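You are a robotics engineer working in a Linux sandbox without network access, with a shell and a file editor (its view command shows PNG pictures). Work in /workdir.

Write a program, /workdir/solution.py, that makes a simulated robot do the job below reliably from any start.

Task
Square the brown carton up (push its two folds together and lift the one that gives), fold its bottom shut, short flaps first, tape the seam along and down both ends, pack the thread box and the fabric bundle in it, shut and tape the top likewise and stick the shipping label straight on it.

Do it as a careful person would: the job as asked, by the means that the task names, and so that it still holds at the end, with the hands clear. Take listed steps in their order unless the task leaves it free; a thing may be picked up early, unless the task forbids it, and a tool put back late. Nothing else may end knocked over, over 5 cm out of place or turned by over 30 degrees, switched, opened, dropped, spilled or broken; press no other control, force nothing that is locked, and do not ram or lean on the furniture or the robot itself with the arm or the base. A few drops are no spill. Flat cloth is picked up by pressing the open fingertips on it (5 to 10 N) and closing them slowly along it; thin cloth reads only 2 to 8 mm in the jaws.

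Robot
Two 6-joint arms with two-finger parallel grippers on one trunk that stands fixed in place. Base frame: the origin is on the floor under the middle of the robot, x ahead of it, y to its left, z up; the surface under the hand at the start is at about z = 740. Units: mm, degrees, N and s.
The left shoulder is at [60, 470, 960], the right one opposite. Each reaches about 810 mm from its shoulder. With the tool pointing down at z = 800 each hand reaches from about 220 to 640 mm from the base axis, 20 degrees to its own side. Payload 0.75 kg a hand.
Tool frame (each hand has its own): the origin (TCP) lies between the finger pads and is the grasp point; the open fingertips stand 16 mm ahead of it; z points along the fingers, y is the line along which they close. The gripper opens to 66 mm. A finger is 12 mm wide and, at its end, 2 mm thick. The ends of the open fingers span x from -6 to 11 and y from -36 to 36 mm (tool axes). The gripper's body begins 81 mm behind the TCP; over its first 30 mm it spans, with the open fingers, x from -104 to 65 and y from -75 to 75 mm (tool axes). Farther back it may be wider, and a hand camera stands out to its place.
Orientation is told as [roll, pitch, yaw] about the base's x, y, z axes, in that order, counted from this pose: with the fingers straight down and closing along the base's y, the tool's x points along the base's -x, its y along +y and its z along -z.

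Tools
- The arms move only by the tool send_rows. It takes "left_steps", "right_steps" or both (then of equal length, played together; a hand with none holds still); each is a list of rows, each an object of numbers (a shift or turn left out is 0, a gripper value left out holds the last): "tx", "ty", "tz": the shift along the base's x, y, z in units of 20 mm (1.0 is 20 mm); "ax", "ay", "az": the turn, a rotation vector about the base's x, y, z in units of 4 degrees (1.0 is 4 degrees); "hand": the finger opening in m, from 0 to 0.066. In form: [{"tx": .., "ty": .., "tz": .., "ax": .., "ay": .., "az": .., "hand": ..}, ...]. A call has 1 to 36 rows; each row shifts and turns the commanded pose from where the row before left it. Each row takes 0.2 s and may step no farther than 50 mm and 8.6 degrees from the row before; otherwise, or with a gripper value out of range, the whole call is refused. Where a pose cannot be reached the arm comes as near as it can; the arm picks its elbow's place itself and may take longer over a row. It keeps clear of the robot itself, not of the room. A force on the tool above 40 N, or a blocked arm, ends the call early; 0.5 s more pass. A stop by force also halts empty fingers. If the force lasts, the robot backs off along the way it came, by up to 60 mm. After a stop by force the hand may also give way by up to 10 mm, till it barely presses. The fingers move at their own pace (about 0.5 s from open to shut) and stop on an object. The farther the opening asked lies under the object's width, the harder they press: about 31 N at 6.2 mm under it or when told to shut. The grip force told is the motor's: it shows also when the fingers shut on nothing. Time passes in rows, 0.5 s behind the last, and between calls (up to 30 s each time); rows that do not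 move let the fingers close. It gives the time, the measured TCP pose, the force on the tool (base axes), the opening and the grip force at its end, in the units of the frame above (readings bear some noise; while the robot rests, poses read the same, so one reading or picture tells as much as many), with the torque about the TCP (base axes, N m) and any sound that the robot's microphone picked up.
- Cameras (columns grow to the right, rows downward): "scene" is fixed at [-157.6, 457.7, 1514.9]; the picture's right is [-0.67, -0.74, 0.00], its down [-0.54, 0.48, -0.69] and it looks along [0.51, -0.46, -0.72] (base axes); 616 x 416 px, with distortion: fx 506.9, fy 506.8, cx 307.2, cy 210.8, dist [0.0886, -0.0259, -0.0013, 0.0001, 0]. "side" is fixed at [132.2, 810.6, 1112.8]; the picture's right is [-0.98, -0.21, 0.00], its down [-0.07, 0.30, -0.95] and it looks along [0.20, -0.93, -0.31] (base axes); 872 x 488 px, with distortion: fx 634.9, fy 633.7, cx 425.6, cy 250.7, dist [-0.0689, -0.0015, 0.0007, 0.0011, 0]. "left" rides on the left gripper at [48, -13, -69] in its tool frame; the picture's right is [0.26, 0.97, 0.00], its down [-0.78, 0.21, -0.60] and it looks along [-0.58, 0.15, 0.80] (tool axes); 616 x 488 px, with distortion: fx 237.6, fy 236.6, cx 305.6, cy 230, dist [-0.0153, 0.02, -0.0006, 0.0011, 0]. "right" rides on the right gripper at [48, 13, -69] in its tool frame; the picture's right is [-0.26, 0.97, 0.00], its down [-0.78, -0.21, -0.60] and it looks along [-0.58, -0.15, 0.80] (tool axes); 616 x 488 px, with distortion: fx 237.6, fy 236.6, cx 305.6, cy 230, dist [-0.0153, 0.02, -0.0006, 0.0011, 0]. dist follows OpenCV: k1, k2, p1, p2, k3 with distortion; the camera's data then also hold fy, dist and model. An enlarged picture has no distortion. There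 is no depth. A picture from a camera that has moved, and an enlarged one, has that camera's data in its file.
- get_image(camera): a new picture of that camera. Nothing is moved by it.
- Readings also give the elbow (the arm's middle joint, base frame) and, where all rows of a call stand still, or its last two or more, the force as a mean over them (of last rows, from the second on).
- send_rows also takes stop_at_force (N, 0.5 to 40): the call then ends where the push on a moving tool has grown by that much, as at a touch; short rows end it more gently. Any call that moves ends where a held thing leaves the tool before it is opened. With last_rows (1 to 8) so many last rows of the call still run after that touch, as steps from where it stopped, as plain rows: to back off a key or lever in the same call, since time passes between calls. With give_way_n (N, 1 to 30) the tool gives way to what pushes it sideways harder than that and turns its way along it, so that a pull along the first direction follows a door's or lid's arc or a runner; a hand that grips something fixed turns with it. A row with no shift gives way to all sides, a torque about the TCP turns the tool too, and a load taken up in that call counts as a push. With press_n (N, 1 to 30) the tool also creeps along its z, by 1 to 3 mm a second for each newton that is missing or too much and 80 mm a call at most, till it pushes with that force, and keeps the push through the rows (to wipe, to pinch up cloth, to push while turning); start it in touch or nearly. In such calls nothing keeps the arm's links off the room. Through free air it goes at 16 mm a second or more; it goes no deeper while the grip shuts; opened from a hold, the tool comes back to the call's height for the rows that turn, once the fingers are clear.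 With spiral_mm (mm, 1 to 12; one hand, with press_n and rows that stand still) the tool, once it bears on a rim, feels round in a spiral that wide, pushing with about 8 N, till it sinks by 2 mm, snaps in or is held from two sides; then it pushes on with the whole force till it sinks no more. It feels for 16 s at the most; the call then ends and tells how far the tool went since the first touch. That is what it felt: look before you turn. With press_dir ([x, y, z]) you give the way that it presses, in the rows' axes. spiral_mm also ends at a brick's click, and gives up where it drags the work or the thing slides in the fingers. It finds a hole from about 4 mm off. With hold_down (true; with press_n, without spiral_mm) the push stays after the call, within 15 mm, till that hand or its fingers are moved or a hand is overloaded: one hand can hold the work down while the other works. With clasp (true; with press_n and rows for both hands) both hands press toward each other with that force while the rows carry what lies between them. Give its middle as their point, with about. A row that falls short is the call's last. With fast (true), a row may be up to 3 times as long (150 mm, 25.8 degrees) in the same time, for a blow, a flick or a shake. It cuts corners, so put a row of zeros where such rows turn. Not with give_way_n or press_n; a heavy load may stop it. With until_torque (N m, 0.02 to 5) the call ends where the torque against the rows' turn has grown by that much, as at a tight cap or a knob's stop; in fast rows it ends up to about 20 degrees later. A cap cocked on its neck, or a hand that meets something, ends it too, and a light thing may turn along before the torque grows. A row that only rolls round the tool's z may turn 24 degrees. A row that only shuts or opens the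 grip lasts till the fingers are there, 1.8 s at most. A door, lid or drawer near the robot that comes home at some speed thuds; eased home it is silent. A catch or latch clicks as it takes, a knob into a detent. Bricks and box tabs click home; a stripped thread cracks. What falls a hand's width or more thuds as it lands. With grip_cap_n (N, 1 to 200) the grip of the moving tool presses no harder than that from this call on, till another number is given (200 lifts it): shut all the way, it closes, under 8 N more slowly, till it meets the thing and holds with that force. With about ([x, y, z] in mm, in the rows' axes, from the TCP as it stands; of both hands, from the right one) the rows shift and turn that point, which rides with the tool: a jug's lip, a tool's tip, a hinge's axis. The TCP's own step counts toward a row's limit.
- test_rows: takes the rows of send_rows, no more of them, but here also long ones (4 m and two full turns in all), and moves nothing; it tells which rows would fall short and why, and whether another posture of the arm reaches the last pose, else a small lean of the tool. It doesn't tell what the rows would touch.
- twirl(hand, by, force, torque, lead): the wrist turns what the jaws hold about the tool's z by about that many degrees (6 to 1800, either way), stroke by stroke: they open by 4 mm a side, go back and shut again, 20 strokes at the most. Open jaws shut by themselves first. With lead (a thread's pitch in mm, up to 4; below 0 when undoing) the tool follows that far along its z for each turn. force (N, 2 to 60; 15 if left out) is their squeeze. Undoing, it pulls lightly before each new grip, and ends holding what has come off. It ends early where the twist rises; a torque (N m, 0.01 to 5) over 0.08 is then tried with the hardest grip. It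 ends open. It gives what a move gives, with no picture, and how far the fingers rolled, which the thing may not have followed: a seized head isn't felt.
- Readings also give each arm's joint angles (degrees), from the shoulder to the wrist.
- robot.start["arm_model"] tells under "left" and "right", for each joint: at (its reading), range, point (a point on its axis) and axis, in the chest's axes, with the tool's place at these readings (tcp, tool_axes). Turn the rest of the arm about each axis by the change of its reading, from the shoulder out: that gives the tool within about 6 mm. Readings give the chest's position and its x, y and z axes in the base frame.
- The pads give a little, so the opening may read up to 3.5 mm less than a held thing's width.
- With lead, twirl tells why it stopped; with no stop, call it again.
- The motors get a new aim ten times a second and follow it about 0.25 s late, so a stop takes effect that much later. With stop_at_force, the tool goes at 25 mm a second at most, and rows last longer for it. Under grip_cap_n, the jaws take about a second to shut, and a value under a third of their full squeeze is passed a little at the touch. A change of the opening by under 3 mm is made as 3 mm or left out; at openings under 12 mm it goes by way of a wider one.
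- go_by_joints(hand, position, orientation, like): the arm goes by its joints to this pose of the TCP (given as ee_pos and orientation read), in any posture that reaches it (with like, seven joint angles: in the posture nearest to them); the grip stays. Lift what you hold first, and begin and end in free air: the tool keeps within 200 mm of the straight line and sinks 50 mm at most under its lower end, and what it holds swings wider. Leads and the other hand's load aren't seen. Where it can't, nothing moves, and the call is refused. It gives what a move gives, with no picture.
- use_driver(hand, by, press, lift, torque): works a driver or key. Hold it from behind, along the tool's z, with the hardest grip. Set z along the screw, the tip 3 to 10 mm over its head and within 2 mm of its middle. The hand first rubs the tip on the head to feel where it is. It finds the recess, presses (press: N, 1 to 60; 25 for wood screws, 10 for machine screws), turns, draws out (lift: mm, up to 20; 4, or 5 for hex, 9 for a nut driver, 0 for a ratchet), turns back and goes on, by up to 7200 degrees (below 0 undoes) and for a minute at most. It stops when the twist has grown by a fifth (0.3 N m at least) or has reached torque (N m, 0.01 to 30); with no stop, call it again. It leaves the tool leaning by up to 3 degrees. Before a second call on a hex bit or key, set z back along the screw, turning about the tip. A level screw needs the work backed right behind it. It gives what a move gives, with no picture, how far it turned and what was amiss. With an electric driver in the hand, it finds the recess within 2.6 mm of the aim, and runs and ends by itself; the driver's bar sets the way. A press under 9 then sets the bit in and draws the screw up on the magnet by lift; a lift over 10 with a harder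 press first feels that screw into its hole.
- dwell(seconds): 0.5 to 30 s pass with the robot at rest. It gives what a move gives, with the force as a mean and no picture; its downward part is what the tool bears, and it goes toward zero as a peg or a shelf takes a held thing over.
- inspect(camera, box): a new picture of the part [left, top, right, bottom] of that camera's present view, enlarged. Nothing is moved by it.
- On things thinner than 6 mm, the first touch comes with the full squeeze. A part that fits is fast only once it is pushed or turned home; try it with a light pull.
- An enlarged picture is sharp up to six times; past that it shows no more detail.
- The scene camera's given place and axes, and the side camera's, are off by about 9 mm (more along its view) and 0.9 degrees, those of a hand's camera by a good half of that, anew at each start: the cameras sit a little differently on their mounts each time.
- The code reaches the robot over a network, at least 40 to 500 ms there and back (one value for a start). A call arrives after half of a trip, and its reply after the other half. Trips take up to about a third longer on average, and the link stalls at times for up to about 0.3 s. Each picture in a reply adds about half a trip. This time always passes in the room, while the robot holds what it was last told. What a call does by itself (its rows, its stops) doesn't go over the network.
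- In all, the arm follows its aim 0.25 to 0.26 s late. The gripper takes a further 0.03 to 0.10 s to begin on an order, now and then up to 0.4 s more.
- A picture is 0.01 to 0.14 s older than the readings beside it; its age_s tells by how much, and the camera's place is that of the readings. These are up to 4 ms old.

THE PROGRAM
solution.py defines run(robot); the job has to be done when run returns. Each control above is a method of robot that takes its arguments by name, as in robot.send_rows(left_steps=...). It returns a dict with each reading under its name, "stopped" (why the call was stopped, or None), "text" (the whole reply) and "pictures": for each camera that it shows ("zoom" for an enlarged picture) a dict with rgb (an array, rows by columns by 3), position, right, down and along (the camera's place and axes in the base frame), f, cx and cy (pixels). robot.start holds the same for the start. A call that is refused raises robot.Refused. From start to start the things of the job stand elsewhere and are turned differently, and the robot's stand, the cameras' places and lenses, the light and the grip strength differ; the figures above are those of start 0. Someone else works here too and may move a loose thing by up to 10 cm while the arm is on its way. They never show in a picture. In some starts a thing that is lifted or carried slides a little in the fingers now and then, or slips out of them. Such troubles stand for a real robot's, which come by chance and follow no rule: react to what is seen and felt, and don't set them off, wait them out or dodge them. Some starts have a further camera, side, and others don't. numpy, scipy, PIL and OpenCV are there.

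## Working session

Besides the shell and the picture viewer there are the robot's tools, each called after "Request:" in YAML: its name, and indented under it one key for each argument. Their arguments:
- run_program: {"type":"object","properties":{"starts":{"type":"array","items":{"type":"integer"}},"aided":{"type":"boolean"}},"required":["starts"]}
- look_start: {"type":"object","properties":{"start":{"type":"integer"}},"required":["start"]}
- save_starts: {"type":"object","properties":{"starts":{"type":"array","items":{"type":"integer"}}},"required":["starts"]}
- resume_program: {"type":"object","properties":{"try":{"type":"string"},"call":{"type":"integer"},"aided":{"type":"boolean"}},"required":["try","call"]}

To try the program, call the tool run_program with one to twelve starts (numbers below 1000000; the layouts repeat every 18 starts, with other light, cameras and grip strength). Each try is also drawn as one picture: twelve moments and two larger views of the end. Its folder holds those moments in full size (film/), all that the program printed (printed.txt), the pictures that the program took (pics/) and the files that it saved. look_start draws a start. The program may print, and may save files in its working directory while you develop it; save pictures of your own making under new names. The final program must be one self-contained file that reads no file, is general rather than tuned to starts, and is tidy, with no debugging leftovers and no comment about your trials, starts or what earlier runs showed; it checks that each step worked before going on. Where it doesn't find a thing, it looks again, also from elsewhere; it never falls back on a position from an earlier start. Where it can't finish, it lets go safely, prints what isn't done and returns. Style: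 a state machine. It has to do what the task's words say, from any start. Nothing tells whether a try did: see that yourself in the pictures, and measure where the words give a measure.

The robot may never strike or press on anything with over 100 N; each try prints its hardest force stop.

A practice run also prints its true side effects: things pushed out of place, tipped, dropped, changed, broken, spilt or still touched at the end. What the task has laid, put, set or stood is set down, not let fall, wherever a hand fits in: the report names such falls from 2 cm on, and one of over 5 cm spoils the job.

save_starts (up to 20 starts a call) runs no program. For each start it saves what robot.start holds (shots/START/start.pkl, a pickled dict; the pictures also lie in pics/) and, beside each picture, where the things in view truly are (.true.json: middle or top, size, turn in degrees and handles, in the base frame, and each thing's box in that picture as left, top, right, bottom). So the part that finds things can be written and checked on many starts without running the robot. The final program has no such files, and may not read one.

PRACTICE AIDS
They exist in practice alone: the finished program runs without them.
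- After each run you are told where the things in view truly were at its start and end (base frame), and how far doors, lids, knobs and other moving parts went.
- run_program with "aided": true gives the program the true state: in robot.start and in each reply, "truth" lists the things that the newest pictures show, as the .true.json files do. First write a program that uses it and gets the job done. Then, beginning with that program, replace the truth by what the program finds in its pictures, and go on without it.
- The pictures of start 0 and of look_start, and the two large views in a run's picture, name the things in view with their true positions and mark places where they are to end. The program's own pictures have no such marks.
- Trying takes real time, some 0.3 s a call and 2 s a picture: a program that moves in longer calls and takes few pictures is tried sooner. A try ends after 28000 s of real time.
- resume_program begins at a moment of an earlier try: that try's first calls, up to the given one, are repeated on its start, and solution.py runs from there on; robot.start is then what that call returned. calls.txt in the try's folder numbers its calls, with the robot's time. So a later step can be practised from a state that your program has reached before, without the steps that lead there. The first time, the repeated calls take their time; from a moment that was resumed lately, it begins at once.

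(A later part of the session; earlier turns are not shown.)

View /tmp/a.png

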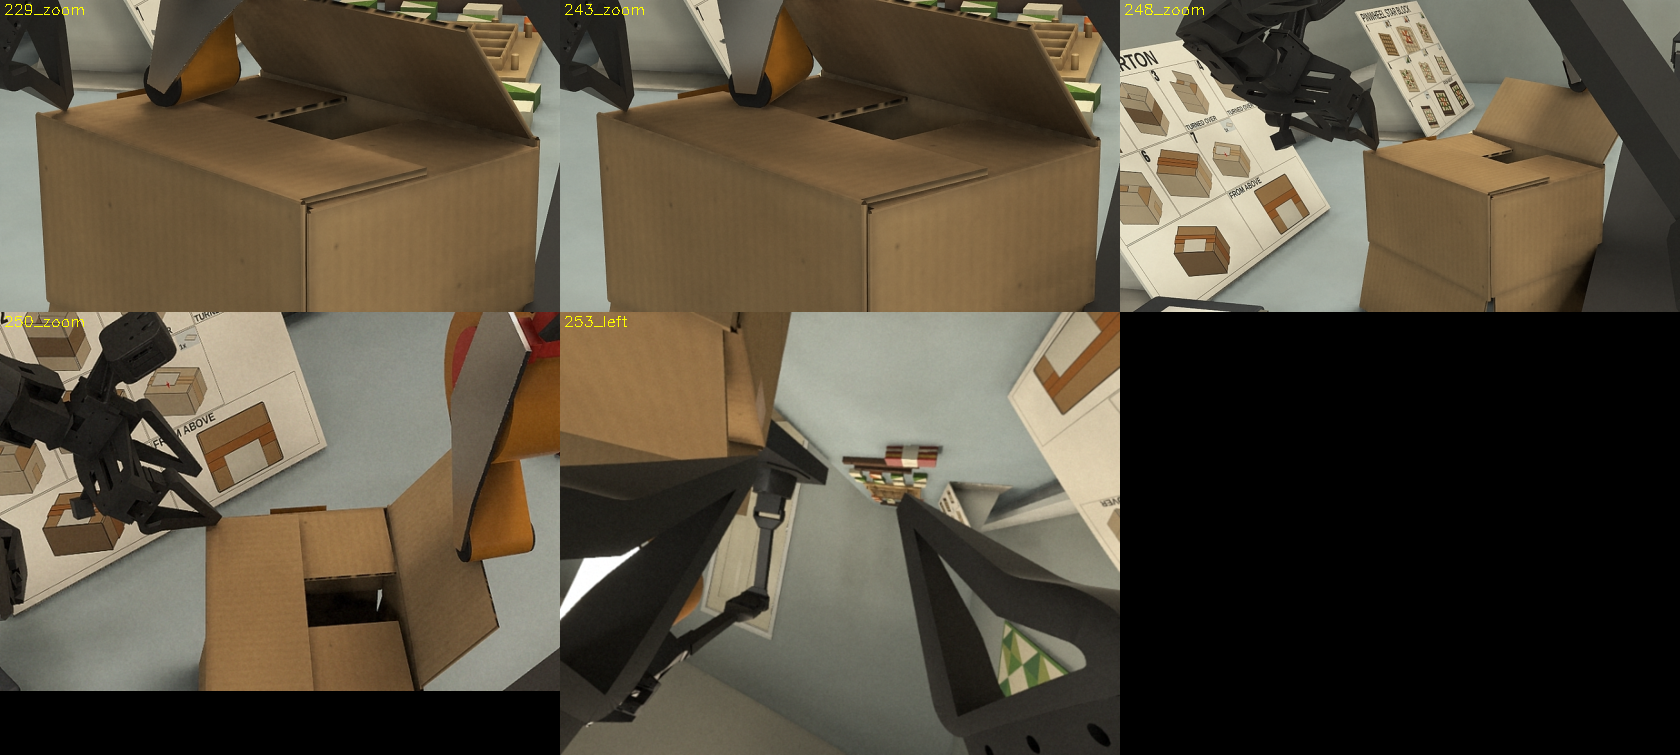

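```bash
cd /workdir; ls src dev runs | head -120
```

```text
dev:
__pycache__
aims.pkl
aims2.pkl
ex.py
fit0.py
fit1.py
gx.py
hand.py
kin.py
last.sh
mont.py
te.py
xl.py

runs:
002_start0
003_start0
004_start0
005_start0
006_start0
007_start0
008_start0
009_start0
010_start0
011_start0
012_start0
013_start0
014_start0
015_start0
016_start0
016_start18
016_start36
017_start0
018_start0
018_start18
018_start36
018_start54
019_start0
020_start0
020_start18
021_start0
022_start0
023_start0
024_start0
025_start0
026_start0
027_start0
028_start0
029_start0
030_start0
031_start0
032_start0
033_start0
034_start0
035_start0
036_start0
037_start0
038_start0
039_start0
040_start0
041_start0
041_start18
042_start0
043_start0
044_start0
045_start0
046_start0
047_start0
048_start0
049_start0
050_start0
051_start0
052_start0

src:
a_geometry.py
b_arms.py
c_things.py
g_shut.py
h_tape.py
```

```bash
cd /workdir; cat src/a_geometry.py src/b_arms.py src/c_things.py
```

```text
import cv2
import numpy as np
from scipy.spatial.transform import Rotation

# ---------------------------------------------------------------- geometry

EX, EY, EZ = np.eye(3)
DOWN = np.diag([-1.0, 1.0, -1.0])  # tool axes with the fingers straight down
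TABLE = 740.0
HANDS = ("left", "right")
SIDE = {"left": 1.0, "right": -1.0}


def vec(*v):
    return np.array(v, float)


def unit(v):
    return np.asarray(v, float) / np.linalg.norm(v)


def sin(degrees):
    return np.sin(np.radians(degrees))


def cos(degrees):
    return np.cos(np.radians(degrees))


def wrap(degrees, period=360.0):
    return (degrees + period / 2) % period - period / 2


def turn(v):
    """Rotation matrix of a rotation vector in degrees."""
    angle = np.linalg.norm(v)
    if angle < 1e-12:
        return np.eye(3)
    x, y, z = np.asarray(v, float) / angle
    k = np.array([[0, -z, y], [z, 0, -x], [-y, x, 0]])
    return np.eye(3) + sin(angle) * k + (1 - cos(angle)) * k @ k


def turn_of(matrix):
    """Rotation vector, in degrees, of a rotation matrix."""
    return np.degrees(Rotation.from_matrix(matrix).as_rotvec())


def rx(a):
    return turn((a, 0, 0))


def ry(a):
    return turn((0, a, 0))


def rz(a):
    return turn((0, 0, a))


def axes(z, x=None, y=None):
    """Axes with the given z, and x or y as near to the given one as can be."""
    z = unit(z)
    if x is None:
        x = np.cross(y, z)
    x = unit(x - z * (z @ x))
    return np.column_stack([x, np.cross(z, x), z])


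def heading(v):
    return float(np.degrees(np.arctan2(v[1], v[0])))


class Pose:
    """A place p and axes R; `a @ b` is pose b, given in a, seen from outside a.

    A hand's pose may also hold the push that it is to give there: a force and its moment about p.
    """

    def __init__(self, p=(0, 0, 0), R=None, push=(0, 0, 0, 0, 0, 0)):
        self.p = np.array(p, float)
        self.R = np.eye(3) if R is None else np.array(R, float)
        self.push = np.array(push, float)

    def __matmul__(self, other):
        return Pose(self.p + self.R @ other.p, self.R @ other.R)

    def __call__(self, points):
        return self.p + np.asarray(points, float) @ self.R.T

    def inv(self):
        return Pose(-self.R.T @ self.p, self.R.T)

    def shifted(self, v):
        return Pose(self.p + v, self.R, self.push)

    def pushing(self, force, point=None):
        lever = np.zeros(3) if point is None else point - self.p
        return Pose(self.p, self.R, np.r_[force, np.cross(lever, force)])

    def turned(self, v, about=None):
        about = self.p if about is None else about
        return Pose(about + turn(v) @ (self.p - about), turn(v) @ self.R)

    def toward(self, other, share):
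        spin = turn(share * turn_of(other.R @ self.R.T))
        return Pose(self.p + share * (other.p - self.p), spin @ self.R, self.push + share * (other.push - self.push))

    def gap(self, other):
        """Distance and angle to another pose."""
        return np.linalg.norm(other.p - self.p), np.linalg.norm(turn_of(other.R @ self.R.T))

    @property
    def yaw(self):
        return heading(self.R[:, 0])


def flat_pose(x, y, yaw, z=TABLE):
    return Pose((x, y, z), rz(yaw))


def block(low, high):
    """The eight corners of a box."""
    return np.array([(x, y, z) for x in (low[0], high[0]) for y in (low[1], high[1])
                     for z in (low[2], high[2])], float)


def drum(x, y, radius, bottom, top, sides=20):
    """Corners of a prism that stands for an upright cylinder."""
    a = np.arange(sides) * 360.0 / sides
    return np.array([(x + radius * cos(b), y + radius * sin(b), z) for b in a for z in (bottom, top)])
# ---------------------------------------------------------------- arms

TIP = 16.0        # fingertips ahead of the TCP
WIDE = 66.0       # widest opening
FOREARM, WRIST = 300.0, 199.7
UPPER_ARM = vec(60, 0, 300)
LINK_TO_TOOL = np.array([[0, 0, 1.0], [0, 1, 0], [-1, 0, 0]])
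STIFFNESS = vec(145, 210, 430, 55, 60, 22)  # N m per radian
JOINT_RANGE = np.array([[-175, 175], [-104, 70], [2, 178], [-175, 175], [-105, 126], [-175, 175.0]])


class Trouble(Exception):
    """A step did not come out as it should."""


def shoulder(hand):
    return vec(60, 470 * SIDE[hand], 960)


def links(hand, q):
    """Axes of the upper arm, the forearm and the hand at the joint angles q."""
    s = -SIDE[hand]
    upper = rz(s * q[0]) @ ry(q[1])
    fore = upper @ ry(q[2] - 90)
    return upper, fore, fore @ rx(s * q[3]) @ ry(q[4]) @ rx(s * q[5])


def forward(hand, q):
    """Tool pose at the joint angles q."""
    upper, fore, link = links(hand, q)
    p = shoulder(hand) + upper @ UPPER_ARM + fore[:, 0] * FOREARM + link[:, 0] * WRIST
    return Pose(p, link @ LINK_TO_TOOL)


def inverse(hand, pose):
    """Joint angles for a tool pose (elbow up, wrist bent forward), or None out of reach."""
    s = -SIDE[hand]
    link = pose.R @ LINK_TO_TOOL.T
    wrist = pose.p - WRIST * link[:, 0] - shoulder(hand)
    out, span, upper = np.hypot(*wrist[:2]), np.linalg.norm(wrist), np.linalg.norm(UPPER_ARM)
    bend = (upper ** 2 + span ** 2 - FOREARM ** 2) / (2 * upper * span)
    if abs(bend) > 1:
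        return None
    rise = np.degrees(np.arctan2(wrist[2], out) + np.arccos(bend))
    lean = 90 - rise - np.degrees(np.arctan2(UPPER_ARM[0], UPPER_ARM[2]))
    pitch = -heading((out - upper * cos(rise), wrist[2] - upper * sin(rise)))
    m = (rz(heading(wrist)) @ ry(pitch)).T @ link
    return vec(s * heading(wrist), lean, pitch - lean + 90, s * heading((-m[2, 0], m[1, 0])),
               np.degrees(np.arccos(np.clip(m[0, 0], -1, 1))), s * heading((m[0, 2], m[0, 1])))


def ease(hand, pose):
    """Degrees to spare at the tightest joint, a stretched arm and a straight wrist included."""
    q = inverse(hand, pose)
    if q is None:
        return -90.0
    return float(min((q - JOINT_RANGE[:, 0]).min(), (JOINT_RANGE[:, 1] - q).min(), q[4] - 8, q[2] - 18))


def slack(hand, q, trend):
    """By how much the soft joints must be told beyond q: their sag, and their friction along the trend."""
    upper, fore, link = links(hand, np.r_[0, q[1:]])
    load = (upper @ UPPER_ARM)[0] / 300 + 0.55 * fore[0, 0] + 0.15 * link[0, 0]
    sag = vec(0, -1.32 * load, -0.3 * fore[0, 0], 0, 0, 0)
    return sag + 0.9 * trend * vec(0.17, 0.42 + 0.67 * abs(load), 0.42, 0.24, 0.28, 0.17)


def strain(hand, q, push):
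    """By how much the joints must be told beyond q for the tool to give a push."""
    s = -SIDE[hand]
    upper, fore, link = links(hand, q)
    from_wrist = WRIST * link[:, 0]
    from_elbow = from_wrist + FOREARM * fore[:, 0]
    levers = [from_elbow + upper @ UPPER_ARM] * 2 + [from_elbow] + [from_wrist] * 3
    hinges = [s * EZ, upper[:, 1], upper[:, 1], s * fore[:, 0], (fore @ rx(s * q[3]))[:, 1], s * link[:, 0]]
    torques = np.sum(hinges * (np.cross(levers, push[:3]) + push[3:]), axis=1) / 1000
    return np.degrees(torques / STIFFNESS)


def tool(point, R, at=(0, 0, TIP)):
    """The tool pose with axes R that has its own point `at` (the fingertips' middle) at `point`."""
    return Pose(np.asarray(point, float) - R @ np.asarray(at, float), R)


def leaning(toward, angle, camera):
    """Tool axes, fingers down, with the wrist leaning toward one side and the camera on another."""
    return axes(-unit(toward) * sin(angle) - EZ * cos(angle), x=camera)


class Drive:
    """Turns the poses wanted of one hand into the poses that it has to be told."""

    def __init__(self, hand, pose):
        self.hand = hand
        self.weight, self.weight_at = 0.0, np.zeros(3)
        self.restart(pose)

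    def restart(self, pose):
        self.told, self.bias, self.give = pose, Pose(), Pose()
        self.q, self.trend = inverse(self.hand, pose), np.zeros(6)

    def follow(self, pose):
        q = inverse(self.hand, pose)
        if q is not None:
            change = wrap(q - (q if self.q is None else self.q))
            moved = np.abs(change) > 0.2
            self.trend = np.where(moved, np.sign(change), self.trend)
            self.q = q - np.where(moved, 0, change)
            push = pose.push + pose.pushing(self.weight * EZ, pose(self.weight_at)).push
            told = q + slack(self.hand, q, self.trend) + strain(self.hand, q, push)
            self.give = pose.inv() @ forward(self.hand, told)
        led = pose @ self.give
        return Pose(led.p + self.bias.p, led.R @ self.bias.R)

    def learn(self, pose):
        """The hand, free of touch, has come to this pose for what it was told."""
        self.q, self.bias = None, Pose()
        plain = self.follow(pose)
        self.bias = Pose(self.told.p - plain.p, plain.R.T @ self.told.R)


class Arms:
    """Moves both arms; keeps the newest readings (at) and the poses last wanted (aim)."""

    def __init__(self, robot):
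        self.robot = robot
        self.at, self.force, self.opening, self.joints = {}, {}, {}, {}
        self.sounds = []
        self.read(robot.start)
        self.aim = dict(self.at)
        self.drives = {h: Drive(h, self.at[h]) for h in HANDS}
        for h, drive in self.drives.items():
            drive.told = drive.follow(self.at[h])

    def read(self, reply):
        self.reply = reply
        self.sounds += str(reply.get("heard") or "").replace(",", " ").split()
        for hand in HANDS:
            angles = Rotation.from_euler("xyz", reply[hand + "_orientation"], degrees=True)
            self.at[hand] = Pose(reply[hand + "_ee_pos"], angles.as_matrix() @ DOWN)
            self.force[hand] = vec(*reply[hand + "_ft_force"])
            self.opening[hand] = reply[hand + "_grip_width"]
            self.joints[hand] = np.delete(reply[hand + "_joint angles"], 2)

    def tip(self, hand):
        return self.at[hand]((0, 0, TIP))

    def lead(self, hand):
        """How far the wanted place lies from the one that is read."""
        return self.aim[hand].p - self.at[hand].p

    def play(self, paths, grips=None, **options):
        """Runs a row or more for each pose of the paths. Returns whether all rows ran."""
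        grips = grips or {}
        rows = {h: [] for h in paths}
        for poses in zip(*paths.values()):
            legs = {h: (self.drives[h].told, self.drives[h].follow(p)) for h, p in zip(paths, poses)}
            parts = 1 + int(max(max(d / 49, a / 8.4) for d, a in (a.gap(b) for a, b in legs.values())))
            for h, (before, after) in legs.items():
                step = np.r_[(after.p - before.p) / 20, turn_of(after.R @ before.R.T) / 4] / parts
                row = dict(zip(("tx", "ty", "tz", "ax", "ay", "az"), step.tolist()))
                if h in grips:
                    row["hand"] = float(np.clip(grips[h], 0, WIDE)) / 1000
                rows[h] += [row] * parts
                self.drives[h].told = after
        self.aim.update({h: path[-1] for h, path in paths.items()})
        for first in range(0, len(next(iter(rows.values()))), 36):
            self.read(self.robot.send_rows(**{h + "_steps": r[first:first + 36] for h, r in rows.items()}, **options))
            if self.reply["stopped"] or any("out of reach" in key for key in self.reply):
                self.aim = dict(self.at)
                for h in HANDS:
                    self.drives[h].restart(self.at[h])
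                return False
        return True

    def move(self, goals, step=25.0, spin=6.0, rows=1, grips=None, **options):
        """Takes the hands together, on straight lines, through their poses (one or a list each)."""
        goals = {h: g if isinstance(g, list) else [g] for h, g in goals.items()}
        paths = {h: [self.aim[h]] for h in goals}
        for leg in zip(*goals.values()):
            count = rows
            for h, goal in zip(goals, leg):
                distance, angle = paths[h][-1].gap(goal)
                harder = np.linalg.norm((goal.push - paths[h][-1].push)[:3])
                count = max(count, int(np.ceil(max(distance / step, angle / spin, harder / 2.5))))
            for h, goal in zip(goals, leg):
                start = paths[h][-1]
                paths[h] += [start.toward(goal, (i + 1) / count) for i in range(count)]
        return self.play({h: p[1:] for h, p in paths.items()}, grips, **options)

    def shift(self, shifts, **options):
        return self.move({h: self.aim[h].shifted(v) for h, v in shifts.items()}, **options)

    def grip(self, grips, rows=4, **options):
        return self.move({h: self.aim[h] for h in grips}, rows=rows, grips=grips, **options)

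    def swing(self, goals, grips=None):
        """Takes the hands through free air with their joints turning evenly."""
        ends = {h: (inverse(h, self.aim[h]), inverse(h, g)) for h, g in goals.items()}
        if any(a is None or b is None for a, b in ends.values()):
            return self.move(goals, grips=grips)
        count = 1
        for h, (a, b) in ends.items():
            probe = [forward(h, a + (b - a) * i / 12) for i in range(13)]
            gaps = np.array([p.gap(q) for p, q in zip(probe, probe[1:])]).max(0) * 12
            count = max(count, int(np.ceil(max(gaps[0] / 38, gaps[1] / 7.5))))
        return self.play({h: [forward(h, a + (b - a) * (i + 1) / count) for i in range(count)]
                          for h, (a, b) in ends.items()}, grips)

    def settle(self, hands, within=3.0):
        """In free air: learns what is left of the joints' give and corrects for it."""
        goals = {h: self.aim[h] for h in hands}
        for _ in range(2):
            off = {h: g for h, g in goals.items() if max(g.gap(self.at[h]) * vec(1, 2.5)) > within}
            for h in off:
                self.drives[h].learn(self.at[h])
                self.aim[h] = self.at[h]
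            if not off or not self.move(off, rows=2, step=12):
                return
# ---------------------------------------------------------------- the things of the job

CARD = 3.5                      # thickness of the carton's board
HALF = vec(105, 75)             # half the inner length and width
HEIGHT = 101.0                  # of the walls
FLAP = 76.0
# A standing carton's frame has its origin level with the upper hinges, x along the seam and away from the robot.
# Each upper flap: its turn about z, the hinge's distance and height, half its length.
FLAPS = {"left": (0, 75, 0, 102), "right": (180, 75, 0, 102), "far": (-90, 105, -4, 72), "near": (90, 105, -4, 72)}


def flap(name, angle):
    """A flap's frame: x along its hinge, y out through it, z to its edge. It is upright at 0 and shut at 90."""
    spin, out, height, _ = FLAPS[name]
    return Pose(R=rz(spin)) @ Pose((0, out, height), rx(angle))


# The tape gun's frame has its origin in its middle, x along the handle to the nose and z up as it lies.
ROLLER = vec(141.5, -50.5, 0)
ROLLER_RADIUS = 12.0
NOSE_DOWN = np.array([[0, 1.0, 0], [0, 0, -1], [-1, 0, 0]])  # its axes, upright over the seam, in the carton's frame
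```

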